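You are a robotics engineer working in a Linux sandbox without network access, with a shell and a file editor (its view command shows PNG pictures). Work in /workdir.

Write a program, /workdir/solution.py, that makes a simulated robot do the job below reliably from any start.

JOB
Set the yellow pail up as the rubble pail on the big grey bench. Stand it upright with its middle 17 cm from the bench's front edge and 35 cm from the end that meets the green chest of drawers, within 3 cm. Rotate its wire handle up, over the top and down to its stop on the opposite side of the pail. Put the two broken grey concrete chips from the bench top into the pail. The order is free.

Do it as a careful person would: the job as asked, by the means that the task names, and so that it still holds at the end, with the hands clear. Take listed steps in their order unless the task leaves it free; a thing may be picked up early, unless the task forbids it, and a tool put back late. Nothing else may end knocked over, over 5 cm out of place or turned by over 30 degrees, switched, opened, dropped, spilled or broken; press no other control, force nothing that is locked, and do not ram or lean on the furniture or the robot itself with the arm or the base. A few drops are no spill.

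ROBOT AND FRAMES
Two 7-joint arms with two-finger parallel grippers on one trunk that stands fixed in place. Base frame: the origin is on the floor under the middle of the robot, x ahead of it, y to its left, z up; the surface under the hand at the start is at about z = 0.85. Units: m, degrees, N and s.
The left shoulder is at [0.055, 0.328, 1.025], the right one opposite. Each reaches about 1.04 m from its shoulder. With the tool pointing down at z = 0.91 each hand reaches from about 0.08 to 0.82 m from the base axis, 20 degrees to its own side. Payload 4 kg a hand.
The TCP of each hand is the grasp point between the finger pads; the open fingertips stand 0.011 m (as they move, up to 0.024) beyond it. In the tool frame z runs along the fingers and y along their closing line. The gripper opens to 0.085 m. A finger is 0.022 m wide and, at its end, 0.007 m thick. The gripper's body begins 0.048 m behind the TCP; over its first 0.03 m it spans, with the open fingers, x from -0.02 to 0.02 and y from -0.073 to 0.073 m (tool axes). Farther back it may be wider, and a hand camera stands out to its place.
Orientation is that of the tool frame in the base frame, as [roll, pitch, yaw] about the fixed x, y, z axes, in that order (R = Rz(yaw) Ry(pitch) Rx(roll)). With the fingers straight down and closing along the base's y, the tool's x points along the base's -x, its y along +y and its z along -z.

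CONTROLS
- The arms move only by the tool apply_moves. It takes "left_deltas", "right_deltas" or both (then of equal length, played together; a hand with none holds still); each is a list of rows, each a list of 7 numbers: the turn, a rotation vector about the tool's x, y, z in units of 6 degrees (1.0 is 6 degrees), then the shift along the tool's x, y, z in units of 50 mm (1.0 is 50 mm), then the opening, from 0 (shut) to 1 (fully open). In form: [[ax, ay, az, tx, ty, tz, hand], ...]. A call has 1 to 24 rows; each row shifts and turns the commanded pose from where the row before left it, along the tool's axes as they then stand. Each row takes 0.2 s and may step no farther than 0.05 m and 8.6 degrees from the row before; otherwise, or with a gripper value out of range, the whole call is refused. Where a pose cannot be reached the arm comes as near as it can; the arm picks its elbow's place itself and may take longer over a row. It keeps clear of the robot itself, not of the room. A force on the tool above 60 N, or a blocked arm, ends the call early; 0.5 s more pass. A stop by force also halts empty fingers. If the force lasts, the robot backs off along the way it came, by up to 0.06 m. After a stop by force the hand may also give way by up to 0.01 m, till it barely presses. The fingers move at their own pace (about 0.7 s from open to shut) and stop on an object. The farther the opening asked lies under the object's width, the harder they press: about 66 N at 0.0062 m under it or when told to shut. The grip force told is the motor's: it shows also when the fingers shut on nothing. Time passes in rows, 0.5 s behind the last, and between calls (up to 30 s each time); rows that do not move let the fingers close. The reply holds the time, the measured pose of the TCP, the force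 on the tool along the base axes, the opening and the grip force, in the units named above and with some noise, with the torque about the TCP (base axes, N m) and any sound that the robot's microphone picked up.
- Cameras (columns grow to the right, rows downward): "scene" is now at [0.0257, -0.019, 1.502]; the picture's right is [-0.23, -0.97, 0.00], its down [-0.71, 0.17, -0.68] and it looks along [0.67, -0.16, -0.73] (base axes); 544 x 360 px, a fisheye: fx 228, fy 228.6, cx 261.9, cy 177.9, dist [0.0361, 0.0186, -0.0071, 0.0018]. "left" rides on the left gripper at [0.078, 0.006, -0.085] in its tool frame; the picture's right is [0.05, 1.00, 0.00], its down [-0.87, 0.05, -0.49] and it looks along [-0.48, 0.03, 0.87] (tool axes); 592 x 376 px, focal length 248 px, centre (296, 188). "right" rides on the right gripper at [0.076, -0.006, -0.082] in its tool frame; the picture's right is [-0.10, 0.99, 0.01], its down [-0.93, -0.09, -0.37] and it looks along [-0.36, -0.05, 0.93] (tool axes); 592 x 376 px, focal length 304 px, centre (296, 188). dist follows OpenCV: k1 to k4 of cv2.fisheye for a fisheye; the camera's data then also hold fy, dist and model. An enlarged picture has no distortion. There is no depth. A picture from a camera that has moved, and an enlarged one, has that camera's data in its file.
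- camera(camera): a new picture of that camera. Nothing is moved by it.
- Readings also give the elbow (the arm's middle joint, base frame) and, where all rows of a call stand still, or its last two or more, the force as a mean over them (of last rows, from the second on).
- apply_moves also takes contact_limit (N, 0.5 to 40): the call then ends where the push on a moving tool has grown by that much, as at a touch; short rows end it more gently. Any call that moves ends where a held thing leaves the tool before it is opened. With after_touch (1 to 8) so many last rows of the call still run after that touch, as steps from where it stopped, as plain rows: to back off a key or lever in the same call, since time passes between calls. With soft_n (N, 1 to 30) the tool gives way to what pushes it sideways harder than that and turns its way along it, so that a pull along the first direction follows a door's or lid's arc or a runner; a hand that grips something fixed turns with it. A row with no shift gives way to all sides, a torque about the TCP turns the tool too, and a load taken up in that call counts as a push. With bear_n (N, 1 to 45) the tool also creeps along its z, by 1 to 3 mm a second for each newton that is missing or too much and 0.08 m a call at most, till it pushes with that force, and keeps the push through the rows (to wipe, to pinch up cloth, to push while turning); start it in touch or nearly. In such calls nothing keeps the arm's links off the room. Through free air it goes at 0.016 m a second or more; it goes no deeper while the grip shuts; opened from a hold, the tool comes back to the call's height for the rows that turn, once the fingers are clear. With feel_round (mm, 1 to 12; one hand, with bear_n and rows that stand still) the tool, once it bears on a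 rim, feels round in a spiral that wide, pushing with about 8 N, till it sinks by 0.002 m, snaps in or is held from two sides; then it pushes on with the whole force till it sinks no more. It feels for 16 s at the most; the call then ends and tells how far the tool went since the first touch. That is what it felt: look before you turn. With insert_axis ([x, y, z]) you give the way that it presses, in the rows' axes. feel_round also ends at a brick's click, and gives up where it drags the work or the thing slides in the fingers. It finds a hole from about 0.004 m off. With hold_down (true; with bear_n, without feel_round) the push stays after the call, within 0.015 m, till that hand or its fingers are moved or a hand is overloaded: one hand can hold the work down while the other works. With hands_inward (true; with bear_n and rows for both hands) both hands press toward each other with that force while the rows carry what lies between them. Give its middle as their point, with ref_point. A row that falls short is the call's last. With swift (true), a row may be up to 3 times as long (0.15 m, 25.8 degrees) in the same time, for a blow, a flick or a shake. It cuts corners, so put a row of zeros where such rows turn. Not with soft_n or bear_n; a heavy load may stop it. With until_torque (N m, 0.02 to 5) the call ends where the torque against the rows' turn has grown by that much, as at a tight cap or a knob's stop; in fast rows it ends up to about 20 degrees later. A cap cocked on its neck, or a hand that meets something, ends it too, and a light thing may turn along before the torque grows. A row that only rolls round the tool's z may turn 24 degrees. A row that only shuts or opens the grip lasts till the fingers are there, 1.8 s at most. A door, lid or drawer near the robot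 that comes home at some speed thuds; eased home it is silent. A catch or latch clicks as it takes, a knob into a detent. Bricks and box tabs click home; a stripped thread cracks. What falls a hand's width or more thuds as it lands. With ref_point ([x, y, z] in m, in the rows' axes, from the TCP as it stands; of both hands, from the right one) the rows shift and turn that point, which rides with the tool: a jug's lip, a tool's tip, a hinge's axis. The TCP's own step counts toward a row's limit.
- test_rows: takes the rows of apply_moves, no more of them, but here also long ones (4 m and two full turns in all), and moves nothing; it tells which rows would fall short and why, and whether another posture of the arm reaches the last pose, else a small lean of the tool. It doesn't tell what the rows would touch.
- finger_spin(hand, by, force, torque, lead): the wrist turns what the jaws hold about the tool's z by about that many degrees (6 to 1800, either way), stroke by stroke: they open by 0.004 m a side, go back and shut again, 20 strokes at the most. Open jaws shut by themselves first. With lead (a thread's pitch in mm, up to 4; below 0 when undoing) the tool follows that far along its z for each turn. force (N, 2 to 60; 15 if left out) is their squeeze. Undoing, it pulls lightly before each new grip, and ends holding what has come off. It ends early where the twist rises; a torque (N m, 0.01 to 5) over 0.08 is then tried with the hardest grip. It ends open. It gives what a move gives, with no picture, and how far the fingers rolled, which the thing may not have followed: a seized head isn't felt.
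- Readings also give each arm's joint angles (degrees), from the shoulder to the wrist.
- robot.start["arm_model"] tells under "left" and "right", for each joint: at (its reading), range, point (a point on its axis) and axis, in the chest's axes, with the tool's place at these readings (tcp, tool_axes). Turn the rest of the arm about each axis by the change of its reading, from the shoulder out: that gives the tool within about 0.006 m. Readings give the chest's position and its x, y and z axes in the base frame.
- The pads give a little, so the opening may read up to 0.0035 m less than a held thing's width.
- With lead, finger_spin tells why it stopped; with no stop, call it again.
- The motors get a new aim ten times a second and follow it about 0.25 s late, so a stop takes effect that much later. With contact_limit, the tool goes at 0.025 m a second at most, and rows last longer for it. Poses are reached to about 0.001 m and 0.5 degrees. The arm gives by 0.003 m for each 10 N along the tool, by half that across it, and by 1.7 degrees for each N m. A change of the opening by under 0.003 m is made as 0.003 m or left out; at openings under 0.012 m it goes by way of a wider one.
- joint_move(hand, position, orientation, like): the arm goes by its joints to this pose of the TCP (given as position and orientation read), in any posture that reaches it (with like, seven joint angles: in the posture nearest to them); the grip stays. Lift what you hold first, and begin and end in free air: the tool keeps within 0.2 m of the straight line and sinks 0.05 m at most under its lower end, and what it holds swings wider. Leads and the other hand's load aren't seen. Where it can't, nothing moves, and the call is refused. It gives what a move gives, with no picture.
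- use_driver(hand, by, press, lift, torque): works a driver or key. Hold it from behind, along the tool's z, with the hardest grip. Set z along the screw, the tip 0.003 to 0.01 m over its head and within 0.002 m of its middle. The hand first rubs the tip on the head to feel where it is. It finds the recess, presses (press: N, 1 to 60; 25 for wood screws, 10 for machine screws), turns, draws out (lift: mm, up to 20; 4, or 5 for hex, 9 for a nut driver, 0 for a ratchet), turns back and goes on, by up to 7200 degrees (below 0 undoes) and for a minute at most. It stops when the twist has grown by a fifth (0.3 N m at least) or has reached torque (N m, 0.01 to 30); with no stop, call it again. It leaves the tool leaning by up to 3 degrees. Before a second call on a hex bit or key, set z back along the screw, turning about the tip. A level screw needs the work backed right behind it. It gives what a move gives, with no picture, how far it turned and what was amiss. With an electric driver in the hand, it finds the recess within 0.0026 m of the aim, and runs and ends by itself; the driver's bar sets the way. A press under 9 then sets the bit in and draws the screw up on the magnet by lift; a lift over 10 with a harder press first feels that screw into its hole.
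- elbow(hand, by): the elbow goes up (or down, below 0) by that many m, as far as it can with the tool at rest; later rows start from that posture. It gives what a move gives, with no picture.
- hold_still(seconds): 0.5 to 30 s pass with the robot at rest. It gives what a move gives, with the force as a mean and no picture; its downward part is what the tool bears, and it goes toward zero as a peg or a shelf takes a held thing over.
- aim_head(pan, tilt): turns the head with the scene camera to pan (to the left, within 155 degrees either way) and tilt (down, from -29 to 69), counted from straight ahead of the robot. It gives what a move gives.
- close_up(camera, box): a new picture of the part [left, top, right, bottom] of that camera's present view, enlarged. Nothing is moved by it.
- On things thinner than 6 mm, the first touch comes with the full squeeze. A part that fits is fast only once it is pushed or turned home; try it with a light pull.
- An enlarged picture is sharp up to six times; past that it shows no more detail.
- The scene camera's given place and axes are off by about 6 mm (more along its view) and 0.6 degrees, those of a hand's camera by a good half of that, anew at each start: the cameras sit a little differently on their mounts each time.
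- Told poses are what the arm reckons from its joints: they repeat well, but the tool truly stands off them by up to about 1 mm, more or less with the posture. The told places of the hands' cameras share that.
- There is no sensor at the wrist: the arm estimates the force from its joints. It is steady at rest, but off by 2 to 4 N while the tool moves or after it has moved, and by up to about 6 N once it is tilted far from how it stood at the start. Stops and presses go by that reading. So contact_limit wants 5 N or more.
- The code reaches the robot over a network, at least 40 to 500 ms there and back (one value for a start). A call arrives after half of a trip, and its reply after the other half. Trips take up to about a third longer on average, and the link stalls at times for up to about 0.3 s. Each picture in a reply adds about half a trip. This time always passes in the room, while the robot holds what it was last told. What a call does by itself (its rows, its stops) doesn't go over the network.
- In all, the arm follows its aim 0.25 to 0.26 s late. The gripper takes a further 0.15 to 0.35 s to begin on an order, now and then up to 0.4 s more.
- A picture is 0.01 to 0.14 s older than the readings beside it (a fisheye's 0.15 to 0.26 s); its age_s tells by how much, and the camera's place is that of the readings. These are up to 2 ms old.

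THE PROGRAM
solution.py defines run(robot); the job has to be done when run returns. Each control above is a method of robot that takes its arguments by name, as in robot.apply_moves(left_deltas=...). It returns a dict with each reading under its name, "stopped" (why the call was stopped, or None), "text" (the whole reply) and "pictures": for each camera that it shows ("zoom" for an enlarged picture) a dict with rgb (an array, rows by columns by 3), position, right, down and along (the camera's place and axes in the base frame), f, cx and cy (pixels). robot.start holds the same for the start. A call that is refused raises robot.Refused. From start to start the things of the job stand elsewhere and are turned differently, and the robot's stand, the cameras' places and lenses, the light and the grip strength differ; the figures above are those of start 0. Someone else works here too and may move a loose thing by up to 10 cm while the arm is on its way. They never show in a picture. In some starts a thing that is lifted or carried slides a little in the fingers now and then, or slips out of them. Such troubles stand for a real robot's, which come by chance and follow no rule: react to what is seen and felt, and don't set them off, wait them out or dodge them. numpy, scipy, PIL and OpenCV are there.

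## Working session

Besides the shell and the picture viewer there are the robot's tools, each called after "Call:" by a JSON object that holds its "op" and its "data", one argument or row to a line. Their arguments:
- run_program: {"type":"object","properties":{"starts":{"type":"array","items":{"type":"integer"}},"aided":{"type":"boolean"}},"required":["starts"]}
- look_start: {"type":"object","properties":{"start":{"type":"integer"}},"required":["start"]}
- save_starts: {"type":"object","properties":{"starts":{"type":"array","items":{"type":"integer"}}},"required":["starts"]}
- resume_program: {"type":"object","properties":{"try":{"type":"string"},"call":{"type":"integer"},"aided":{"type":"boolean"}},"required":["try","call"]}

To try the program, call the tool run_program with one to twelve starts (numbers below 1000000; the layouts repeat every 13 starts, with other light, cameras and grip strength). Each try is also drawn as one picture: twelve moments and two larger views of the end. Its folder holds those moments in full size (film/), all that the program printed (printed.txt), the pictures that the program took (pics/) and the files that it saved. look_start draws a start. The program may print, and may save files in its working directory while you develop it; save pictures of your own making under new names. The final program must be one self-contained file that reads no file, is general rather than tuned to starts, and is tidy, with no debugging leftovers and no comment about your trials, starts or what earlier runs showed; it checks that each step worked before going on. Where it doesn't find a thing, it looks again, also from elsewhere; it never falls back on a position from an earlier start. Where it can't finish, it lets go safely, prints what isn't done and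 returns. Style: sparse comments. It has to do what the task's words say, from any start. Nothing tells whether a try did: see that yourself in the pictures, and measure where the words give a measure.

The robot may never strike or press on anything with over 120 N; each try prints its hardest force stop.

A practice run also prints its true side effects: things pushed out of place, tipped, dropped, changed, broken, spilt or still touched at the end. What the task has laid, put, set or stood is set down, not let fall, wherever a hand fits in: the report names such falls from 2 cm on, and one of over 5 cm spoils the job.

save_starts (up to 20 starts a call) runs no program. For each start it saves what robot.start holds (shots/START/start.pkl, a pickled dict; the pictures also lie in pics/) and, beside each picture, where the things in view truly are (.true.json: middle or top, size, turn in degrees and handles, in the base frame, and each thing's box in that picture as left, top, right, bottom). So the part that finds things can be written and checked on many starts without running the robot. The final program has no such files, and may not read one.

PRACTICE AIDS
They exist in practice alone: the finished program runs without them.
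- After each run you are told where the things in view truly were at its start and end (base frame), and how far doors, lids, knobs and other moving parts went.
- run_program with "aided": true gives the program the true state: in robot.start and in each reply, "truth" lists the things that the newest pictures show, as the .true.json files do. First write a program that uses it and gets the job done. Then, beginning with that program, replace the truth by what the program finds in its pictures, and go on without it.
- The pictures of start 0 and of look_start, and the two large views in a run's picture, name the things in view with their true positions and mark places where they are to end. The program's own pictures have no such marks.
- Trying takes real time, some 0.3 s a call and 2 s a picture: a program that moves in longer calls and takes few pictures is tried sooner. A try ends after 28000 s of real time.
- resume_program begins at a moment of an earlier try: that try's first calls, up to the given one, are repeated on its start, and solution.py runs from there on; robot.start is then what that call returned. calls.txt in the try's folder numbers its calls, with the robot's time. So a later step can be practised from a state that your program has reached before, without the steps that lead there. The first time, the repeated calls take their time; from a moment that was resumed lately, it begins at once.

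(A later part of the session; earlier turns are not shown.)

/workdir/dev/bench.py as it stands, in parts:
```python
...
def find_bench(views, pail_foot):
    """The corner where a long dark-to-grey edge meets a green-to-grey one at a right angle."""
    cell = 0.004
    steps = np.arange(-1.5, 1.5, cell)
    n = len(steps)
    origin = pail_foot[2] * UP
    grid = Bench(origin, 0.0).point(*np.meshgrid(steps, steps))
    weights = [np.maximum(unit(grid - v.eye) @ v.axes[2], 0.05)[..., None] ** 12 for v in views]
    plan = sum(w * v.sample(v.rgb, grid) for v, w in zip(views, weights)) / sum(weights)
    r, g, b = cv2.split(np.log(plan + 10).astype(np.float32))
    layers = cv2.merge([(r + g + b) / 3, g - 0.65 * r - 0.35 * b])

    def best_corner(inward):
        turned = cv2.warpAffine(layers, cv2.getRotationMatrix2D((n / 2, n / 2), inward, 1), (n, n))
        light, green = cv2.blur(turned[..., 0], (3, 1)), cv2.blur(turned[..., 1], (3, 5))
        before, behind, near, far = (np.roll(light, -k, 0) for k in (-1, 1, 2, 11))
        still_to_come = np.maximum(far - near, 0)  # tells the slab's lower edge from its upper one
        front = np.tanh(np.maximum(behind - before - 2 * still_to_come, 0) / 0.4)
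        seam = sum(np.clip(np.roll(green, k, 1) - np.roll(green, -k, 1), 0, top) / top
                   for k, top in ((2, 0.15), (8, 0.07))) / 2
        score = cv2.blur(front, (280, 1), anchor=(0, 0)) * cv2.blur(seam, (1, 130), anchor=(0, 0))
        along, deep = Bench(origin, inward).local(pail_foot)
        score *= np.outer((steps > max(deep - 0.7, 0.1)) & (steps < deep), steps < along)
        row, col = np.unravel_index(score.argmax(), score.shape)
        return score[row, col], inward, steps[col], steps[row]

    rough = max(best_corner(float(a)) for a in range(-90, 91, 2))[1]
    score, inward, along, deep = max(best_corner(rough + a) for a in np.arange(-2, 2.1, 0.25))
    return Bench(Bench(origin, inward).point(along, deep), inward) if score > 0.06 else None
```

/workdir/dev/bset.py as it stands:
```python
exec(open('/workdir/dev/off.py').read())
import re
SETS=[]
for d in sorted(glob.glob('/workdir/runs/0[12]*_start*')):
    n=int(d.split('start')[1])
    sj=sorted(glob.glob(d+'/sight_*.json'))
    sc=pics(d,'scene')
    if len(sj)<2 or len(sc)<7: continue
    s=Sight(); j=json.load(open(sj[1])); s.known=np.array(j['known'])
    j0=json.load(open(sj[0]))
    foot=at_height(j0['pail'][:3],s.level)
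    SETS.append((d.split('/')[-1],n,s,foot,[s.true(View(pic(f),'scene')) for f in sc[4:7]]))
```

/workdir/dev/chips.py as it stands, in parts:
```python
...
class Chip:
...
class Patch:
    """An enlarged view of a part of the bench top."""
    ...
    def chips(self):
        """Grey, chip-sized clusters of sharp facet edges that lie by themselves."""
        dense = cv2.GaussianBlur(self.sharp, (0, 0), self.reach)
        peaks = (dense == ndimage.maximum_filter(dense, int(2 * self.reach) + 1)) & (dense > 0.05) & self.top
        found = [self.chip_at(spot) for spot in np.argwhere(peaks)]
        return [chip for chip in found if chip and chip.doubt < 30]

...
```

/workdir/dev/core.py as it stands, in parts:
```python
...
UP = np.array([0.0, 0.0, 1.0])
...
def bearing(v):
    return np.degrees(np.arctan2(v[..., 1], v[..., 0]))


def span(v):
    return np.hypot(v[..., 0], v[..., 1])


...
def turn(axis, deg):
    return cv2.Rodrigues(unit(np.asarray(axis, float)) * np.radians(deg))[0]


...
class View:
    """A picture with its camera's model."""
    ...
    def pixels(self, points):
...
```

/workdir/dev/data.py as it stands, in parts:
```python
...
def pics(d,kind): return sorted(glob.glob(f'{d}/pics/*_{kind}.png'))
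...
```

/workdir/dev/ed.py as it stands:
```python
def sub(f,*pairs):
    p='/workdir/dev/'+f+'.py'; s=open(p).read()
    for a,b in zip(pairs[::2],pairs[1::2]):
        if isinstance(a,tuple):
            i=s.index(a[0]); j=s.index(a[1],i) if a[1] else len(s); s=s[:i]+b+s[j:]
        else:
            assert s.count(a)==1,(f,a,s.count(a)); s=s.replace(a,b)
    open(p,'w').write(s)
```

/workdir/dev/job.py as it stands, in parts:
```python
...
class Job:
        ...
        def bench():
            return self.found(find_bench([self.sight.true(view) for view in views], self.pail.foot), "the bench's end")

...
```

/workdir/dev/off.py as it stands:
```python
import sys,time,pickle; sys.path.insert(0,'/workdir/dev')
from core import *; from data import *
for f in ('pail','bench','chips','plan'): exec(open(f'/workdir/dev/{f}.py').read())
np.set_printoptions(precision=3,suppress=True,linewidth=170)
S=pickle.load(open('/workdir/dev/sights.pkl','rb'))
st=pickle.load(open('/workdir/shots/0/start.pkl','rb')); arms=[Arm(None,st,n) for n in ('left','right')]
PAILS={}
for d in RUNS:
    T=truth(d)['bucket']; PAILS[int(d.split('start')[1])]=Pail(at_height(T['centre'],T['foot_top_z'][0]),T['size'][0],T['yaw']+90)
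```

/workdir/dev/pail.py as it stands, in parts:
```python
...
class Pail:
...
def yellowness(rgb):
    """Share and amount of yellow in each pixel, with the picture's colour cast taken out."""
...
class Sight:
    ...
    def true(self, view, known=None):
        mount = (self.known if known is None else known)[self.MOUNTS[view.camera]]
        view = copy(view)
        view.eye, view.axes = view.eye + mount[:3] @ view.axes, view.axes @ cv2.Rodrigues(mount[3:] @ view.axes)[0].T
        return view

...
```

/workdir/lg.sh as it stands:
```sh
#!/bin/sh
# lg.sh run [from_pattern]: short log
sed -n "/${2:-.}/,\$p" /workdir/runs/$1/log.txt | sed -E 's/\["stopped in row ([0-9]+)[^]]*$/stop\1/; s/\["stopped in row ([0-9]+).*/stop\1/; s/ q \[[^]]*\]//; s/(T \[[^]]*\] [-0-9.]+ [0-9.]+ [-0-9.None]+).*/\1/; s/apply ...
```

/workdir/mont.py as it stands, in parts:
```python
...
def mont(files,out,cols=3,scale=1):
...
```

```bash
cd /workdir && export OMP_NUM_THREADS=1 && cat > /tmp/b2.py <<'EOF'
exec(open('/workdir/dev/bset.py').read())
src=open('/workdir/dev/bench.py').read()
src=src.replace("        return score[row, col], inward, steps[col], steps[row]","        DBG[inward]=(score.max(),score[row,col-10:col+11]/score.max(),row,col,cv2.warpAffine(plan, cv2.getRotationMatrix2D((n / 2, n / 2), inward, 1), (n, n)).astype(np.uint8),cv2.blur(front, (280, 1), anchor=(0, 0))[row,col])\n        return score[row, col], inward, steps[col], steps[row]")
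DBG={}
exec(src)
ims=[]
for name,n,s,foot,views in SETS:
    DBG.clear()
    b=find_bench(views,foot)
    v=DBG[b.inward]
    print(name,n%13,'front %.2f seam %.2f'%(v[5],v[0]/v[5]),(v[1]*99).astype(int))
    if n in (125,141):
        a=max((a for a in DBG if abs(a-b.inward)>3),key=lambda a:DBG[a][0]); print('  other',a,DBG[a][0])
        for v in (DBG[b.inward],DBG[a]):
            im=v[4][...,::-1].copy(); cv2.circle(im,(int(v[3]),int(v[2])),4,(0,0,255),1); ims.append(im[::-1][50:420])
sys.path.insert(0,'/workdir'); from mont import mont
mont(ims,'/workdir/v/b2.png',2,1.2)
EOF
python3 /tmp/b2.py
```

```text
012_start0 0 front 0.76 seam 0.53 [ 2 14 36 53 62 66 68 74 85 95 99 94 85 77 75 77 73 58 36 19 10]
012_start5 5 front 0.76 seam 0.67 [ 1 13 35 52 60 63 66 73 85 95 99 93 83 75 73 73 71 55 32 14  5]
013_start1 1 front 0.75 seam 0.47 [ 0  4 25 46 57 62 63 67 80 93 99 94 85 78 78 83 81 65 41 21 10]
013_start2 2 front 0.71 seam 0.61 [ 0  5 30 47 56 60 62 68 84 96 99 92 81 74 76 77 72 51 27 11  3]
013_start4 4 front 0.72 seam 0.69 [ 1  4 20 41 54 60 62 65 75 90 99 97 88 77 71 69 68 64 46 25 11]
013_start8 8 front 0.59 seam 0.29 [24 34 51 65 71 71 72 77 87 96 99 93 83 75 72 69 66 56 35 18 10]
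019_start107 3 front 0.70 seam 0.71 [ 5 21 42 56 64 67 70 79 90 98 99 93 85 78 74 71 67 53 33 17  8]
019_start110 6 front 0.74 seam 0.75 [ 0  1 22 48 59 61 62 63 74 90 99 94 80 67 63 64 64 60 37 15  5]
019_start111 7 front 0.75 seam 0.63 [ 1  7 24 43 55 62 66 72 82 92 99 98 93 86 82 80 77 67 48 29 16]
019_start112 8 front 0.60 seam 0.31 [20 21 33 55 65 66 66 66 74 88 99 98 88 76 68 66 65 63 50 24 10]
019_start113 9 front 0.73 seam 0.63 [ 0  2 19 42 54 60 63 65 77 91 99 97 87 78 75 77 76 68 45 22  9]
019_start114 10 front 0.84 seam 0.65 [ 8 21 44 59 66 69 70 76 89 98 99 91 79 72 70 69 67 53 29 13  6]
019_start115 11 front 0.77 seam 0.77 [ 1  3 23 47 59 62 63 64 75 89 99 97 88 76 69 66 65 63 51 26 11]
019_start116 12 front 0.72 seam 0.49 [ 7 15 37 57 67 71 72 74 84 95 99 94 82 72 70 73 71 56 34 17  9]
021_start117 0 front 0.80 seam 0.68 [ 3 17 39 55 63 66 68 76 88 97 99 93 83 76 73 72 68 52 30 14  7]
021_start118 1 front 0.78 seam 0.60 [ 0  8 32 50 59 63 63 69 83 95 99 92 82 76 77 80 77 59 33 15  6]
021_start119 2 front 0.75 seam 0.79 [ 5 17 43 62 63 62 62 67 81 94 99 92 79 69 63 62 60 55 35 16  6]
021_start121 4 front 0.71 seam 0.69 [ 1  6 30 49 58 62 63 65 80 94 99 92 79 70 68 67 66 56 31 13  5]
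021_start122 5 front 0.81 seam 0.64 [ 2 17 38 53 61 65 69 77 89 97 99 93 84 77 76 75 69 51 30 15  7]
021_start124 7 front 0.77 seam 0.71 [ 0  2 22 44 57 62 65 67 78 91 99 96 87 78 73 71 70 66 44 20  6]
021_start125 8 front 0.61 seam 0.27 [25 33 46 57 63 69 75 83 91 98 99 94 87 79 74 70 62 48 31 19 12]
  other -60.0 0.112785846
022_start133 3 front 0.72 seam 0.66 [ 3  9 28 48 59 64 66 70 81 92 99 97 89 78 72 71 70 63 42 20  6]
022_start138 8 front 0.57 seam 0.33 [ 2  9 31 51 60 63 63 66 77 92 99 95 83 72 69 75 76 63 38 16  8]
022_start140 10 front 0.77 seam 0.67 [ 7 12 29 50 62 67 70 73 81 93 99 96 88 78 73 70 67 63 47 27 16]
022_start141 11 front 0.64 seam 0.56 [ 2 13 30 45 54 61 67 77 88 96 99 96 93 88 86 82 73 58 39 24 14]
  other 0.0 0.19642045
022_start146 3 front 0.65 seam 0.61 [ 1 14 36 50 58 62 65 74 87 97 99 93 84 80 80 80 73 54 31 16  7]
```

View /workdir/v/b2.png

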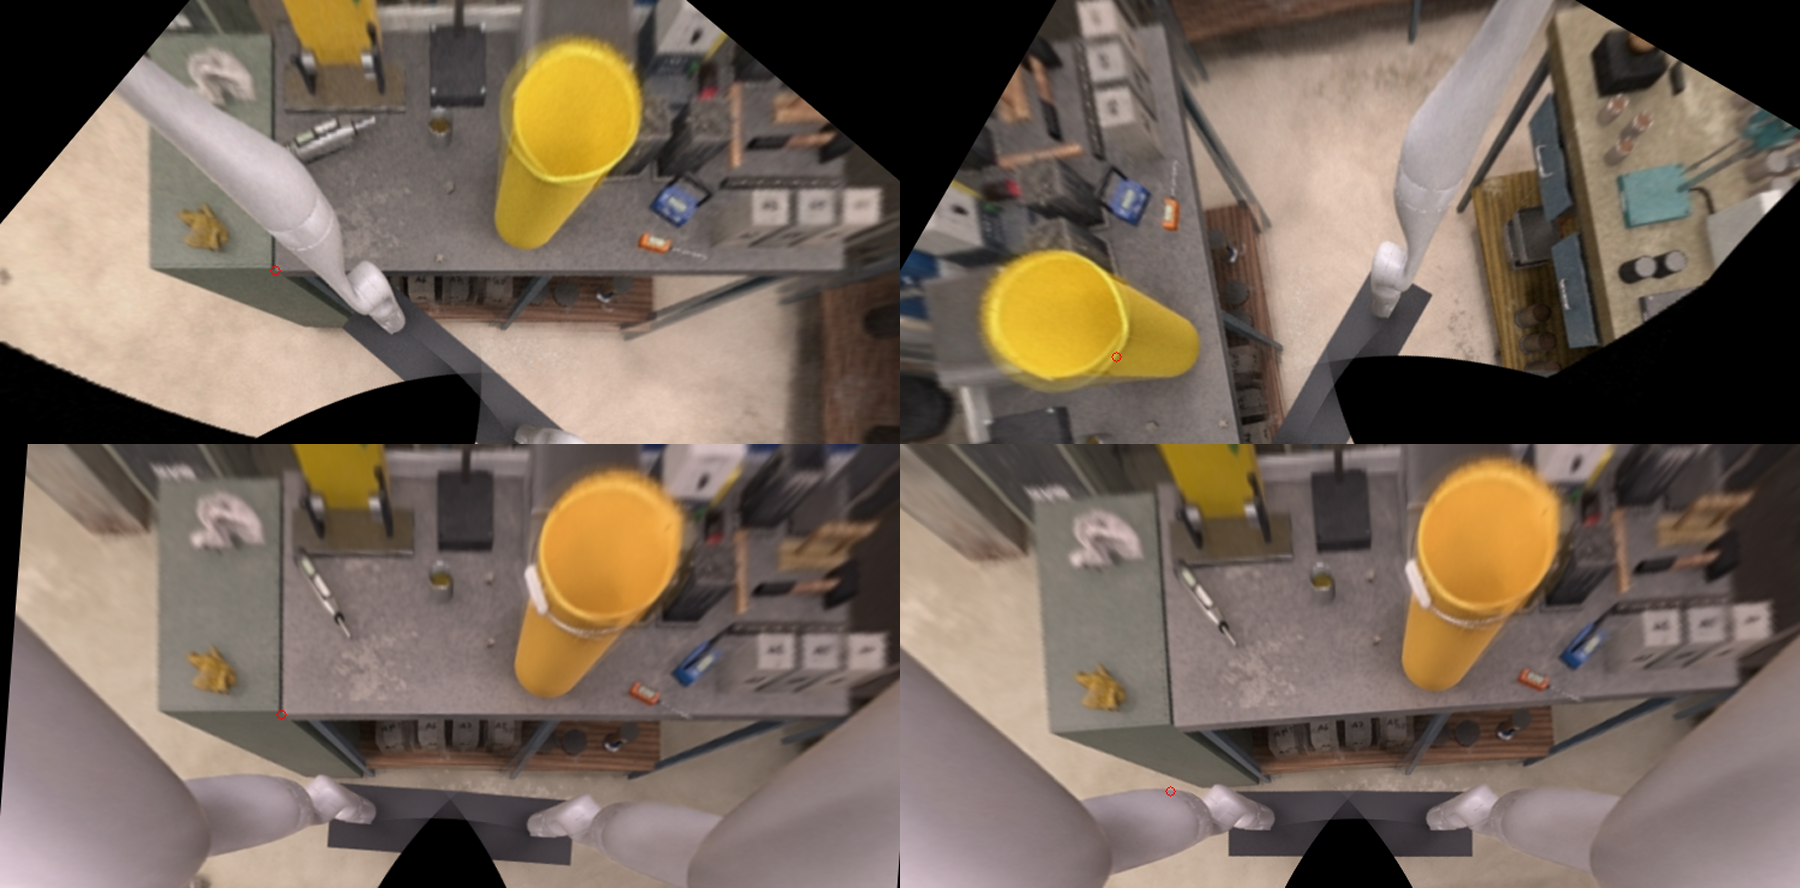

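```bash
cd /workdir && export OMP_NUM_THREADS=1 && python3 - <<'EOF'
exec(open('/workdir/dev/ed.py').read())
sub('bench','''    layers = cv2.merge([(r + g + b) / 3, g - 0.65 * r - 0.35 * b])
''','''    not_yellow = cv2.erode(np.float32(yellowness(plan)[0] < 0.3), np.ones((19, 19)))
    layers = cv2.merge([(r + g + b) / 3, g - 0.65 * r - 0.35 * b, not_yellow])
''','cv2.blur(seam, (1, 130), anchor=(0, 0))','cv2.blur(seam * turned[..., 2], (1, 130), anchor=(0, 0))',
'(steps > max(deep - 0.7, 0.1)) & (steps < deep), steps < along)','(steps > max(deep - 0.7, 0.2)) & (steps < deep), steps < along)')
EOF
python3 /tmp/b.py
```

```text
012_start0 0 [-1. -4.] -6.0 [0.4  0.04 0.32] 0.06
012_start5 5 [ 1. -3.] 4.0 [0.51 0.06 0.38] 0.07
013_start1 1 [-2. -2.] 5.25 [0.35 0.03 0.29] 0.05
013_start2 2 [ 1. -3.] -3.75 [0.43 0.05 0.34] 0.07
013_start4 4 [-1. -0.] 5.25 [0.49 0.05 0.36] 0.07
013_start8 8 [ 2. -4.] 40.5 [0.17 0.02 0.12] 0.04
019_start107 3 [-3. -3.] 3.75 [0.49 0.06 0.37] 0.08
019_start110 6 [-2. -4.] 2.75 [0.55 0.05 0.36] 0.09
019_start111 7 [-0. -3.] -1.5 [0.48 0.09 0.4 ] 0.09
019_start112 8 [-1.  1.] 40.25 [0.19 0.02 0.13] 0.04
019_start113 9 [-1. -1.] 1.0 [0.46 0.05 0.36] 0.05
019_start114 10 [-2. -2.] 0.0 [0.55 0.08 0.39] 0.08
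019_start115 11 [-5. -1.] 4.5 [0.6  0.05 0.42] 0.08
019_start116 12 [ 2. -0.] -1.25 [0.36 0.04 0.26] 0.06
021_start117 0 [-1. -1.] -5.75 [0.54 0.05 0.4 ] 0.07
021_start118 1 [-1. -5.] 5.0 [0.47 0.05 0.38] 0.05
021_start119 2 [ 2. -2.] -4.0 [0.59 0.06 0.38] 0.08
021_start121 4 [ 0. -3.] 5.0 [0.49 0.06 0.34] 0.06
021_start122 5 [ 1. -3.] 4.0 [0.52 0.05 0.4 ] 0.06
021_start124 7 [-1. -0.] -1.25 [0.55 0.05 0.4 ] 0.08
021_start125 8 [ 2. -2.] 40.25 [0.17 0.02 0.13] 0.04
022_start133 3 [-2. -1.] 3.5 [0.47 0.06 0.35] 0.07
022_start138 8 [ 4. -5.] 40.25 [0.19 0.03 0.15] 0.04
022_start140 10 [-2. -2.] 0.0 [0.51 0.09 0.38] 0.08
022_start141 11 [-4.  1.] 4.25 [0.36 0.04 0.31] 0.07
022_start146 3 [ 1. -2.] 3.75 [0.4  0.06 0.32] 0.07
010_start0 0 [-1. -4.] -6.0 [0.41 0.05 0.31] 0.05
010_start1 1 [-2. -2.] 5.25 [0.34 0.04 0.28] 0.05
010_start2 2 [1. 1.] -3.75 [0.42 0.05 0.32] 0.06
010_start3 3 [-3. -3.] 3.75 [0.43 0.06 0.35] 0.11
010_start4 4 [ 0. -3.] 5.0 [0.47 0.05 0.34] 0.05
010_start5 5 [ 1. -3.] 4.0 [0.51 0.06 0.38] 0.08
010_start7 7 [-1. -4.] -1.25 [0.6  0.06 0.45] 0.1
010_start8 8 [ 2. -2.] 40.25 [0.18 0.02 0.13] 0.04
010_start9 9 [ 0. -4.] 0.75 [0.54 0.05 0.41] 0.09
010_start10 10 [-2. -2.] 0.0 [0.44 0.05 0.34] 0.06
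010_start11 11 [-3. -2.] 4.0 [0.47 0.04 0.34] 0.07
010_start12 12 [1. 3.] -1.0 [0.39 0.07 0.29] 0.05
```

```bash
cd /workdir && sed -n '95,112p' runs/022_start133/calls.txt | cut -c1-400; grep -n '^  10[5-9] \|^  11[0-2] ' runs/022_start133/log.txt | cut -c1-300; ./lg.sh 022_start138 | grep '^[#!]'
```

```text
95 238.8 s hold_still
96 238.9 s close_up
97 246.5 s apply_moves
98 247.9 s aim_head
99 249.1 s hold_still
100 249.3 s close_up
101 254.4 s apply_moves
102 255.6 s aim_head
103 256.8 s hold_still
104 257.0 s close_up
105 260.2 s apply_moves
106 261.7 s apply_moves
107 267.4 s apply_moves
108 267.6 s camera
109 271.5 s apply_moves
110 271.7 s camera
111 274.9 s apply_moves
112 277.5 s apply_moves
81:  105 260.2 apply r [0.5494, -0.4052, 1.1001] F [0.3, -1.3, 0.0] w 0.0109 q [-33, 8, -24, 95, -1, 51, -19]  
82:  106 261.7 apply r [0.5497, -0.4047, 1.1142] F [1.2, -0.3, -7.6] w 0.0099 q [-31, 8, -24, 92, 2, 55, -22]  
83:  107 267.4 apply r [0.5152, 0.1391, 1.1295] F [0.8, 0.3, -6.7] w 0.0099 q [46, 41, -31, 42, 44, 90, -97]  
84:  108 camera right T [0.58, 0.26, 1.014] -179.0 1 93.0 [0.876, -0.112, 0.861] [0.552, 0.261, 0.892]
85:  109 271.5 apply r [0.5168, 0.1386, 1.1002] F [2.4, 0.8, -3.2] w 0.0099 q [44, 40, -30, 49, 44, 84, -100]  
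86:  110 camera right T [0.583, 0.26, 0.986] -178.0 0 93.0 [0.876, -0.112, 0.861] [0.556, 0.261, 0.864]
87:  111 274.9 apply r [0.5174, 0.1388, 1.0995] F [1.8, 0.5, -2.1] w 0.0601 q [44, 40, -30, 49, 44, 85, -100]  
88:  112 277.5 apply r [0.4734, 0.1414, 1.1951] F [2.9, -1.7, -2.0] w 0.0601 q [52, 39, -28, 31, 45, 101, -93]  
# 29 inspect pail([0.5989 0.1753 0.8427] s0.2851 yaw110.0) side 180 in [] 
# 51 feel_level -> 0.8431
# 51 survey goal [0.2808 0.5443 0.8431] 40.25 pail([0.5989 0.1753 0.8431] s0.2849 yaw110.0)
# 70 chips_in_sight False -> [chip([0.499 0.425] d6.5 l158 o0.010)]
# 73 look_closely left chip([0.499 0.425] d6.5 l158 o0.010) -> [chip([0.504 0.432] d8.4 l149 o0.011) ]
# 81 pick left spin -17 tilt 0 roll 0
# 90 put_in left -> None
# 97 inspect pail([0.5986 0.1735 0.8429] s0.2842 yaw109.8) side 180 in [[-0.023 -0.002]] off 0.4884
# 115 chips_in_sight False -> []
# 121 choose_place [] -> [[0.2808 0.5443 0.8431] 0.0160]
# 138 carry left [[[0.4975 0.259  1.084 ] ] [[0.4866 0.244  1.084 ] ] [[0.4779 0.2278 1.084 ] ] [[0.4715 0.2104 1.084 ] ] [[0.4676 0.1924 1.084 ] ] [[0.4662 0.1739 1.084 
# 146 inspect pail([0.597  0.1743 0.8431] s0.2847 yaw174.3) side 180 in [[-0.013 -0.021]] off 0.4867
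# 164 chips_in_sight False -> []
# 185 lay_over swing(left lean 44 bite 0.0044 ease 11 side 84) -> None
# 193 inspect pail([0.6007 0.1772 0.8431] s0.2852 yaw174.8) side 0 in [[-0.012 -0.021]] off 0.4870
# 211 chips_in_sight False -> []
# 217 choose_place [] -> [[0.2808 0.5443 0.8431] 0.0160]
# 233 carry left [[[0.5449 0.2979 1.0853] ] [[0.505  0.3437 1.0852] ] [[0.465  0.3896 1.0852] ] [[0.425  0.4355 1.0852] ] [[0.385  0.4814 1.0852] ] [[0.345  0.5273 1.0852
# 239 inspect pail([0.28   0.5432 0.8433] s0.2847 yaw173.7) side 0 in [[-0.011 -0.023]] off 0.0014
# 282 chips_in_sight True -> [chip([0.309 0.309] d5.3 l80 o0.002)]
# 285 look_closely left chip([0.309 0.309] d5.3 l80 o0.002) -> [chip([0.305 0.308] d3.1 l92 o0.004) ]
# 293 pick left spin -80 tilt -10 roll 0
# 302 put_in left -> None
# 308 inspect pail([0.2808 0.5437 0.8433] s0.2845 yaw173.6) side 0 in [[-0.01  -0.023] [-0.003  0.017]] off 0.0006
# end cpu 28
```

```bash
cd /workdir && cat dev/chips.py dev/plan.py
```

```text
# ---------------------------------------------------------------- seeing the chips

@dataclass
class Chip:
    middle: np.ndarray
    lengthwise: float  # bearing
    oblong: float  # length less width
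    doubt: float


class Patch:
    """An enlarged view of a part of the bench top."""

    def __init__(self, view, bench, pail):
        self.view, self.level = view, bench.corner[2] + CHIP / 2
        rgb = view.rgb.astype(np.float32)
        self.light = cv2.GaussianBlur(np.log(rgb.mean(2) + 10), (0, 0), 1.0)
        tint = np.log(cv2.GaussianBlur(rgb, (0, 0), 2) + 10)
        self.tint = tint - tint.mean(2, keepdims=True)
        self.gradient = (cv2.Sobel(self.light, -1, 1, 0) + 1j * cv2.Sobel(self.light, -1, 0, 1)) / 8
        self.pixels = np.dstack(np.indices(self.light.shape)[::-1]).astype(float)
        self.ground = view.on_level(self.pixels, self.level)
        self.scale = (self.ground - view.eye) @ view.axes[2] / view.focal[0]
        self.yellow = cv2.dilate((yellowness(view.rgb)[0] > 0.4).astype(np.uint8), np.ones((9, 9))) > 0
        self.top = bench.holds(self.ground, 0.008) & ~self.yellow
        self.pail = view.covered(Pail(pail.foot - 0.02 * UP, 1.2 * pail.size, 0.0).hull())
        slope = abs(self.gradient)
        plain = self.top & (cv2.blur(slope, (15, 15)) < 0.025) & (self.light > np.log(55))
        if plain.sum() < 2000:
            plain[:], self.top[:] = True, False
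        self.light -= np.median(self.light[plain])
        self.tint -= np.median(self.tint[plain], 0)
        self.sharp = np.clip((slope - 0.018 - np.median(slope[plain])) / 0.04, 0, 1) * self.top
        self.reach = 0.012 / np.median(self.scale[plain])

    def things(self, contrast, without=None):
        """The pixels that show anything but the bare top, the pail and the chip given."""
        edges = cv2.morphologyEx(self.light, cv2.MORPH_GRADIENT, np.ones((7, 7))) > contrast
        marked = self.top & (edges | (np.linalg.norm(self.tint, axis=2) > 0.2)) | self.yellow & ~self.pail
        if without:
            marked &= span(self.pixels - self.view.pixels(without.middle)) * self.scale > 0.03
        labels = ndimage.label(marked)[0]
        return marked & (np.bincount(labels.ravel())[labels] > self.reach ** 2)

    def room_round(self, chip):
        """For each pixel, how far it is from the chip's neighbours."""
        distance = cv2.distanceTransform(np.uint8(~self.things(0.22, chip)), cv2.DIST_L2, 5)
        return np.float32(np.minimum(distance * self.scale, 1))

    def obstacles(self):
        return self.view.on_level(self.pixels[self.things(0.42)], self.level + 0.015)

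    def chips(self):
        """Grey, chip-sized clusters of sharp facet edges that lie by themselves."""
        dense = cv2.GaussianBlur(self.sharp, (0, 0), self.reach)
        peaks = (dense == ndimage.maximum_filter(dense, int(2 * self.reach) + 1)) & (dense > 0.05) & self.top
        found = [self.chip_at(spot) for spot in np.argwhere(peaks)]
        return [chip for chip in found if chip and chip.doubt < 30]

    def chip_at(self, spot):
        scale = self.scale[tuple(spot)]
        box = tuple(slice(max(k - int(0.055 / scale), 0), k + int(0.055 / scale) + 1) for k in spot)
        xy, edge, light, tint = self.pixels[box], self.sharp[box], self.light[box], self.tint[box]
        centre = spot[::-1].astype(float)
        for _ in range(3):
            facets = (span(xy - centre) * scale < 0.026) & (edge > 0.3)
            shape = cv2.moments(cv2.convexHull(xy[facets].astype(np.float32))) if facets.sum() > 20 else {"m00": 0}
            if shape["m00"] < 20:
                return None
            centre = np.array([shape["m10"], shape["m01"]]) / shape["m00"]
        radius = span(xy - centre) * scale
        disc, ring = radius < 0.019, (radius > 0.029) & (radius < 0.04)
        ring, beside_yellow = ring & self.top[box], self.yellow[box][ring].mean()
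        if min(*centre, *(self.light.shape[::-1] - centre)) * scale < 0.025 or ring.sum() * scale ** 2 < 0.001:
            return None
        spread, axes = np.linalg.eigh([[shape["mu20"], shape["mu11"]], [shape["mu11"], shape["mu02"]]])
        width, length = 4 * scale * np.sqrt(abs(spread) / shape["m00"])
        ground_light, ground_tint = np.median(light[ring]), np.median(tint[ring], 0)
        dark, mid, bright = np.percentile(light[disc], [7, 50, 96]) - ground_light
        crowded = np.mean((abs(light[ring] - ground_light) > 0.25) | (edge[ring] > 0.6))
        coloured = np.percentile(np.linalg.norm(tint[disc] - ground_tint, axis=1), 70)
        parallel = abs(np.average(np.exp(2j * np.angle(self.gradient[box][facets])), weights=edge[facets]))
        traits = [  # as seen, as usual for a chip, leeway
            (edge[disc].mean(), 0.36, 0.12), (width, 0.033, 0.004), (length, 0.04, 0.005), (parallel, 0.15, 0.14),
            (dark, -0.44, 0.16), (mid, -0.09, 0.08), (bright, 0.13, 0.1), (coloured, 0.02, 0.025), (crowded, 0, 0.04),
            (beside_yellow, 0, 0.08), (ground_light, 0, 0.12), (np.linalg.norm(ground_tint), 0, 0.015)]
        middle, onward = self.view.on_level(np.array([centre, centre + axes[:, 1]]), self.level)
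        doubt = sum(((seen - usual) / leeway) ** 2 for seen, usual, leeway in traits)
        return Chip(middle, bearing(onward - middle), length - width, doubt)


def chips_inside(view, pail):
    """Where grey lumps lie on the pail's floor; one too long for a chip is two that touch."""
    steps = np.arange(-0.12, 0.12, 0.001)
    grid = pail.point(0.0, 0, pail.FLOOR) + np.dstack(np.meshgrid(steps, steps, [CHIP / 2]))
    floor = span(grid - pail.foot) < 0.375 * pail.size
    share = view.sample(yellowness(view.rgb)[0], grid, 1)
    labels, count = ndimage.label(floor & (share < 0.6 * np.median(share[floor])))
    places = []
    for lump in (grid[labels == k + 1] for k in range(count)):
        if 250 < len(lump) < 2800:
            along = (lump - lump.mean(0)) @ np.linalg.eigh(np.cov(lump.T))[1][:, -1]
            parts = [lump[along < 0], lump[along >= 0]] if np.ptp(along) > 0.054 else [lump]
            places += [part.mean(0) for part in parts]
    return places


# ---------------------------------------------------------------- ways for the hands

def way_to_chip(arm, chip, pail, height, patch=None, failed=()):
    """The cost of the best way down to a chip, and the way. Ways like those that failed cost more."""
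    out = bearing(chip.middle - arm.shoulder)
    room = patch.room_round(chip) if patch else None
    grasps = []
    for spin, tilt, roll in product(out + np.arange(-135, 136, 15), (0, -10, 10, -20, 20, 30, 40, 48), (0, -12, 12)):
        axes = tool_axes(spin, spin, tilt) @ turn([1, 0, 0], roll)
        tip = at_height(chip.middle + 0.009 * axes[:, 2], pail.foot[2] + 0.003 + abs(axes[2, :2]) @ [0.011, 0.02])
        grasp = tip - fingertip(0.03) * axes[:, 2], axes
        cost = abs(tilt) / 10 + abs(roll) / 7 + abs(spin - out) / 200
        cost += 250 * chip.oblong * np.sin(np.radians(spin - chip.lengthwise)) ** 2
        grasps.append((cost + 4 * sum(len(between(grasp, other, 0.04, 25)) == 1 for other in failed), grasp))
    best = np.inf, None
    for cost, grasp in sorted(grasps, key=first):
        if cost > best[0] or arm.ease([grasp])[0] < 3:
            continue
        way = arm.descent(grasp, height)
        poses = densely(way, 0.04)
        middles, radii = arm.balls(poses, ROUND_CHIP)
        ease, gap = arm.ease(poses).min(), pail.clearance(middles, radii)
        cost += max(8 - ease, 0) / 3 + 150 * max(0.035 - gap, 0)
        if patch:
            low = middles[..., 2] - radii < pail.foot[2] + 0.075
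            free = (patch.view.sample(room, middles, 1) - radii)[low].min()
            cost += 250 * max(0.012 - free, 0) + 750 * max(-free, 0)
        if ease > 2 and gap > 0.012 and cost < best[0]:
            best = cost, way
    return best


def way_into_pail(arm, pail, height, taken):
    """The cost of the best way down to a free place on the pail's floor, and the way."""
    out = bearing(pail.foot - arm.shoulder)
    spots = np.vstack([pail.point(out + np.arange(0.0, 360, step), radius, pail.FLOOR)
                       for radius, step in ((0, 360), (0.08, 60), (0.15, 45))])
    spots = [spot for spot in spots if all(span(spot - other) > 0.042 for other in taken)]
    ways = []
    for spot, spin, tilt in product(spots, out + np.arange(-135, 136, 45), (0, 8, 16)):
        axes = tool_axes(spin, out, tilt)
        bottom = spot - fingertip(0.03) * axes[:, 2], axes
        if arm.ease([bottom])[0] < 3:
            continue
        way = arm.descent(bottom, height)
        poses = densely(way, 0.04)
        middles, radii = arm.balls(poses, 0.055)
        ease, gap = arm.ease(poses).min(), pail.clearance(middles, radii)
        beside = min([span(middles[-1, :2] - other).min() for other in taken], default=1)
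        if ease > 2 and gap > 0.008:
            ways.append((150 * max(0.035 - gap, 0) + 200 * max(0.042 - beside, 0) + tilt / 20 + abs(spin - out) / 300, way))
    return min(ways, key=first, default=(np.inf, None))


def rim_grasp(pail, toward, facing, lean):
    """Fingers astride the wall; they slant more than it does, as the pail sags in them."""
    spin = toward + 90 * facing
    axes = turn(heading(toward + 90), 12) @ tool_axes(spin, spin, lean)
    return pail.point(toward, 0.466, pail.HEIGHT) - 0.028 * np.cos(np.radians(lean)) * UP, axes


@dataclass
class Swing:
    """Poses of a hand that holds the handle's grip. Angles count from the level on the side where it lay."""
    arm: Arm
    pail: Pail
    side: float
    lean: float  # of the fingers along the handle's axis
    bite: float  # how far the pads' corner reaches past the grip's middle; it has to clear the rim

    FIRST, LAST = -2.5, 181.5

    @property
    def out(self):
        return heading(self.pail.spout + self.side)

    @property
    def pivot(self):
        return self.pail.point(0.0, 0, Pail.PIVOT)

    def pose(self, angle, short=0.0):
        spoke, axis = heading(angle)[:2] @ [self.out, UP], np.cross(self.out, UP)
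        axis *= np.sign(axis @ (self.pivot - self.arm.shoulder))
        cos, sin = heading(self.lean)[:2]
        z, x = sin * axis - cos * spoke, sin * spoke + cos * axis
        corner = self.pivot + (Pail.HANDLE * self.pail.size - self.bite + short) * spoke
        return corner - fingertip(0.02) * z + 0.011 * x, np.c_[x, np.cross(z, x), z]

    def approach(self, angle):
        before = self.pose(angle, 0.04)
        above = at_height(before[0], max(before[0][2], self.pail.mouth[2] + 0.11))
        return [(above, self.pose(np.clip(angle, 20, 160))[1]), before, self.pose(angle)]

    def arc(self, begin, end):
        return [self.pose(angle) for angle in np.linspace(begin, end, round((end - begin) / 5) + 1)]

    def angle_reached(self):
        hand = self.arm.pose[0] - self.pivot
        return 90 - np.degrees(np.arctan2(hand @ self.out, hand[2]))

    def ease(self):
        """Also small where the wrist would pass over the shoulder, as the elbow would then flip."""
        poses = self.approach(self.FIRST) + self.arc(self.FIRST, self.LAST) + self.approach(self.LAST)
        return min(self.arm.ease(poses).min(), self.arm.joints(poses)[:, 1].min() + 25)


def best_swing(arms, pail, side=0, deeper=0.0):
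    swings = [Swing(arm, pail, side, lean, 0.0155 * pail.size + deeper) for arm, lean in product(arms, range(36, 57, 4))]
    return max(swings, key=lambda swing: swing.ease() - swing.lean / 6)


def best_spout(arms, pail, place):
    """How easily the handle could be laid over at that place, and the spout's bearing for it (or its opposite)."""
    spouts = [bearing(place - arm.shoulder) + 90 + more for arm in arms for more in range(-10, 11, 5)]
    return max((np.mean([best_swing(arms, Pail(place, pail.size, spout + error)).ease() for error in (-5, 5)]), spout)
               for spout in spouts)


def best_carry(arms, pail, side, goal, spouts):
    """The arm and the hand's poses that bring the pail nearest to the goal, with its spout toward a given bearing."""
    options = []
    free = [a + side + 180 for a in range(-60, 61, 15) if abs(wrap(a + side + 180)) > 20]
    twists = [wrap(spout - pail.spout) * part for spout in spouts for part in (1, 0.7, 0.4)] + [0]
    for arm, toward, facing, lean in product(arms, free, (1, -1), (0, 12, 24, 36)):
        grasp = rim_grasp(pail, pail.spout + toward, facing, lean)
        if arm.ease([grasp])[0] < 5:
            continue
        for share, twist in product((1, 0.7, 0.4), twists):
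            carried = []
            for k in np.linspace(0, 1, 9):
                spun = turn(UP, k * twist)
                carried.append((pail.foot + k * share * (goal - pail.foot) + spun @ (grasp[0] - pail.foot), spun @ grasp[1]))
            ease = arm.ease(carried + [shifted(carried[k], -0.07 * carried[k][1][:, 2]) for k in (0, -1)]).min()
            turn_left = min(abs(wrap(spout - pail.spout - twist)) for spout in spouts)
            way_left = (1 - share) * span(goal - pail.foot)
            if ease > 2:
                options.append((turn_left / 5 + 30 * way_left + lean / 20 + abs(twist) / 100 - min(ease, 12) / 4, arm, carried))
    require(options, "the pail's rim is out of reach")
    return min(options, key=first)[1:]
```

```bash
cd /workdir && export OMP_NUM_THREADS=1 && cat > /tmp/c.py <<'EOF'
exec(open('/workdir/dev/bset.py').read())
src=open('/workdir/dev/chips.py').read().replace("        return Chip(middle, bearing","        DBG.append((middle,[(seen-usual)/leeway for seen,usual,leeway in traits]))\n        return Chip(middle, bearing")
DBG=[]; exec(src)
ims=[]
for name,n,s,foot,views in SETS:
    if n not in (138,125,112): continue
    b=find_bench(views,foot); c=np.r_[CHIPS[8][1],s.level+.012]
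    for f in pics('/workdir/runs/'+name,'zoom')[1:8]:
        v=s.true(View(pic(f),'scene'))
        if v.eye[2]<1.45: continue
        uv=v.pixels(c)
        if not (0<uv[0]<v.rgb.shape[1] and 0<uv[1]<v.rgb.shape[0]): continue
        DBG.clear(); p=Patch(v,b,Pail(foot,s.size,0)); p.chips()
        print(name,f[-12:],uv.round(),[(m.round(3),np.round(t,1)) for m,t in DBG if span(m-c)<.03])
        ims.append(f)
sys.path.insert(0,'/workdir'); from mont import mont
mont(ims[:6],'/workdir/v/b3.png',3,.8)
EOF
python3 /tmp/c.py
```

```text
019_start112 044_zoom.png [515. 474.] []
019_start112 055_zoom.png [ 96. 451.] [(array([0.301, 0.305, 0.856]), array([-0.2,  0.4, -0.4, -0.6, -0. , -0.2, -0.2,  0.9,  0. ,  0. ,  0.9,  0.6]))]
019_start112 090_zoom.png [ 94. 451.] [(array([0.301, 0.305, 0.856]), array([-0.2,  0.4, -0.3, -0.6,  0. , -0.2, -0.1,  0.9,  0. ,  0. ,  0.8,  0.7]))]
021_start125 044_zoom.png [519. 468.] []
021_start125 056_zoom.png [ 91. 464.] [(array([0.301, 0.306, 0.856]), array([-0.3,  0.4, -0.9, -0.4,  0.4, -0.1,  0.5,  0.9,  0. ,  0. ,  1. ,  0.5]))]
021_start125 093_zoom.png [ 93. 465.] [(array([0.301, 0.305, 0.856]), array([-0.3,  0.2, -0.9, -0.4,  0.5, -0.1,  0.5,  1. ,  0. ,  0. ,  1. ,  0.5]))]
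022_start138 059_zoom.png [508. 521.] []
022_start138 071_zoom.png [ 91. 519.] []
```

View /workdir/v/b3.png

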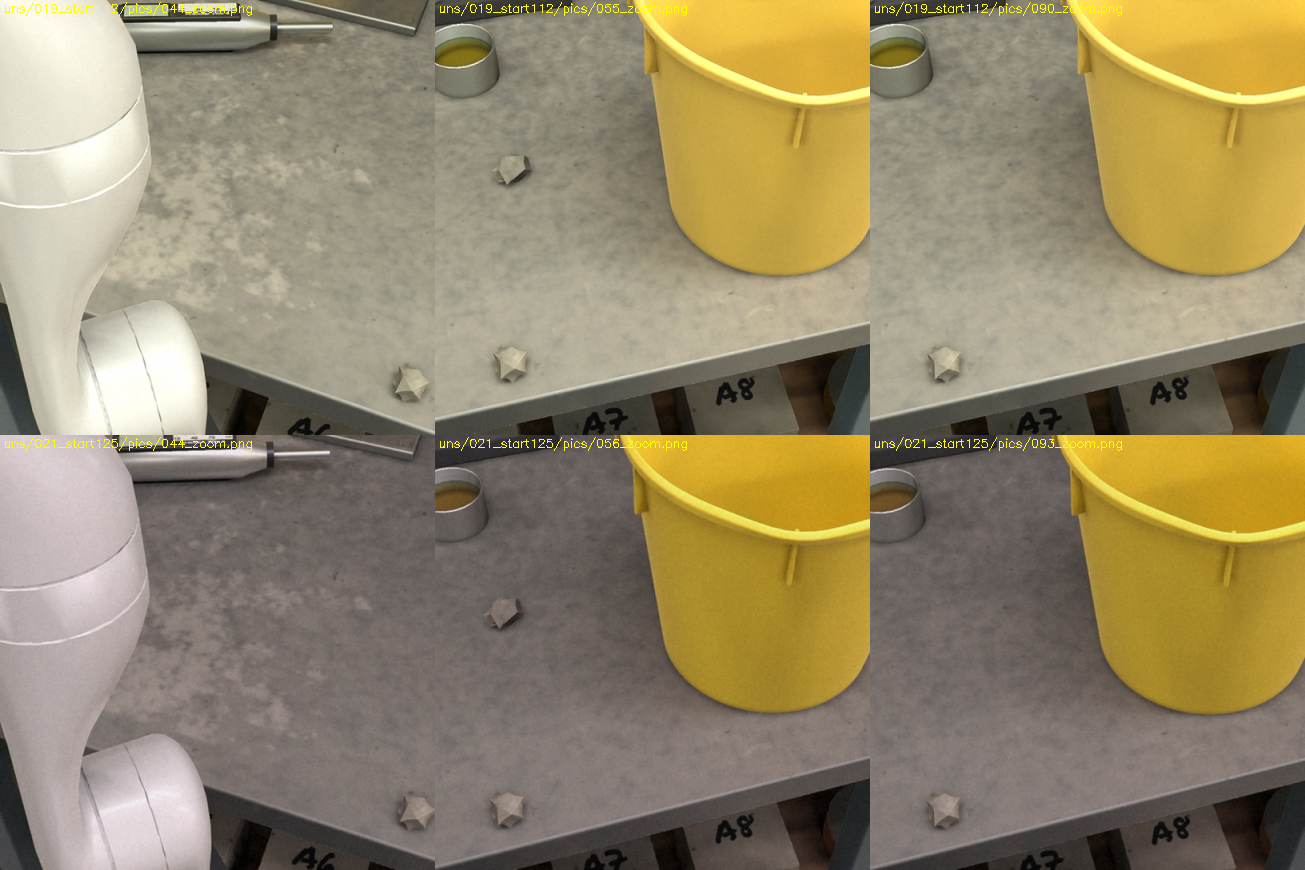

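```bash
cd /workdir && export OMP_NUM_THREADS=1 && cat > /tmp/c2.py <<'EOF'
exec(open('/workdir/dev/off.py').read())
for f in sorted(glob.glob('/workdir/shots/*/start.pkl'),key=lambda f:int(f.split('/')[-2]))[:40]:
    s=pickle.load(open(f,'rb')); v=View(s['pictures']['scene'],'scene'); pan,tilt=s['head pan, tilt']
    R=turn(UP,pan)@turn([0,1,0],tilt)
    a=R.T@v.axes[2]
    print(f.split('/')[-2],pan,tilt,v.eye,'mount yaw %.1f pitch %.1f roll %.1f'%(bearing(a),-np.degrees(np.arcsin(a[2])),np.degrees(np.arcsin((R.T@v.axes[0])[2]))), s['chest position'])
EOF
python3 /tmp/c2.py
```

```text
0 -13.1 46.8 [ 0.026 -0.019  1.502] mount yaw -0.0 pitch 0.0 roll -0.0 [0.0, -0.0, 1.0249]
1 5.1 25.3 [0.041 0.009 1.536] mount yaw -0.0 pitch -0.0 roll -0.0 [-0.0, 0.0001, 1.0246]
2 -0.1 56.1 [ 0.018 -0.     1.489] mount yaw 0.0 pitch -0.0 roll 0.0 [-0.0001, -0.0, 1.0249]
3 -7.3 55.7 [ 0.018 -0.01   1.49 ] mount yaw -0.0 pitch -0.0 roll -0.0 [-0.0, 0.0, 1.0248]
4 11.1 64.0 [0.007 0.012 1.48 ] mount yaw 0.0 pitch 0.0 roll 0.0 [0.0, -0.0001, 1.0247]
5 1.8 47.4 [0.027 0.003 1.501] mount yaw 0.0 pitch 0.0 roll 0.0 [-0.0, 0.0002, 1.0247]
6 -6.5 39.9 [ 0.033 -0.01   1.513] mount yaw -0.0 pitch -0.0 roll -0.0 [-0.0001, -0.0001, 1.0247]
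7 7.1 43.8 [0.03  0.011 1.506] mount yaw 0.0 pitch 0.0 roll 0.0 [0.0, 0.0001, 1.0248]
8 46.7 56.0 [-0.005  0.054  1.489] mount yaw 0.0 pitch -0.0 roll 0.0 [0.0, 0.0, 1.0249]
9 -4.3 23.6 [ 0.042 -0.007  1.539] mount yaw 0.0 pitch -0.0 roll -0.0 [-0.0, 0.0, 1.0247]
10 6.5 43.1 [0.03  0.01  1.508] mount yaw -0.0 pitch 0.0 roll -0.0 [0.0002, 0.0, 1.0248]
11 -8.2 37.6 [ 0.034 -0.013  1.516] mount yaw -0.0 pitch 0.0 roll -0.0 [-0.0, -0.0, 1.0248]
12 -23.6 54.9 [ 0.013 -0.03   1.491] mount yaw 0.0 pitch -0.0 roll 0.0 [-0.0, 0.0001, 1.0247]
13 -17.1 53.1 [ 0.018 -0.023  1.493] mount yaw -0.0 pitch -0.0 roll 0.0 [0.0001, -0.0, 1.0245]
14 7.5 38.0 [0.034 0.012 1.516] mount yaw -0.0 pitch 0.0 roll -0.0 [0.0003, -0.0, 1.0249]
15 4.2 34.1 [0.037 0.007 1.522] mount yaw 0.0 pitch 0.0 roll 0.0 [0.0001, -0.0001, 1.025]
16 -1.6 27.0 [ 0.041 -0.003  1.534] mount yaw -0.0 pitch -0.0 roll -0.0 [0.0, -0.0001, 1.0246]
17 -7.3 37.6 [ 0.035 -0.012  1.516] mount yaw -0.0 pitch 0.0 roll -0.0 [0.0, 0.0001, 1.025]
19 10.3 43.8 [0.029 0.016 1.507] mount yaw 0.0 pitch -0.0 roll 0.0 [-0.0002, -0.0, 1.0248]
20 -1.8 24.3 [ 0.042 -0.003  1.538] mount yaw 0.0 pitch -0.0 roll 0.0 [-0.0002, -0.0001, 1.0247]
21 38.0 57.3 [0.001 0.045 1.488] mount yaw 0.0 pitch 0.0 roll 0.0 [-0.0001, -0.0002, 1.0249]
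22 -2.9 47.0 [ 0.028 -0.004  1.502] mount yaw -0.0 pitch -0.0 roll -0.0 [0.0, -0.0, 1.025]
23 -3.8 40.1 [ 0.033 -0.006  1.512] mount yaw -0.0 pitch 0.0 roll -0.0 [-0.0002, 0.0001, 1.025]
24 -9.8 41.5 [ 0.031 -0.015  1.51 ] mount yaw 0.0 pitch 0.0 roll 0.0 [0.0001, 0.0001, 1.0249]
25 -9.9 27.4 [ 0.039 -0.017  1.533] mount yaw 0.0 pitch 0.0 roll 0.0 [-0.0, 0.0, 1.0248]
26 -18.0 27.2 [ 0.036 -0.03   1.533] mount yaw 0.0 pitch 0.0 roll 0.0 [-0.0, 0.0, 1.0249]
34 28.7 28.8 [0.028 0.046 1.53 ] mount yaw -0.0 pitch -0.0 roll -0.0 [0.0002, -0.0001, 1.0247]
38 -18.0 33.6 [ 0.033 -0.029  1.523] mount yaw 0.0 pitch -0.0 roll 0.0 [-0.0001, -0.0001, 1.0247]
39 -13.9 59.4 [ 0.012 -0.017  1.485] mount yaw 0.0 pitch 0.0 roll 0.0 [0.0, -0.0001, 1.0249]
47 20.7 59.4 [0.01  0.025 1.485] mount yaw 0.0 pitch -0.0 roll 0.0 [0.0001, -0.0, 1.0248]
51 -4.6 54.8 [ 0.019 -0.006  1.491] mount yaw 0.0 pitch 0.0 roll 0.0 [0.0001, 0.0001, 1.0248]
60 42.1 47.9 [0.005 0.056 1.5  ] mount yaw 0.0 pitch -0.0 roll 0.0 [0.0001, -0.0, 1.0247]
```

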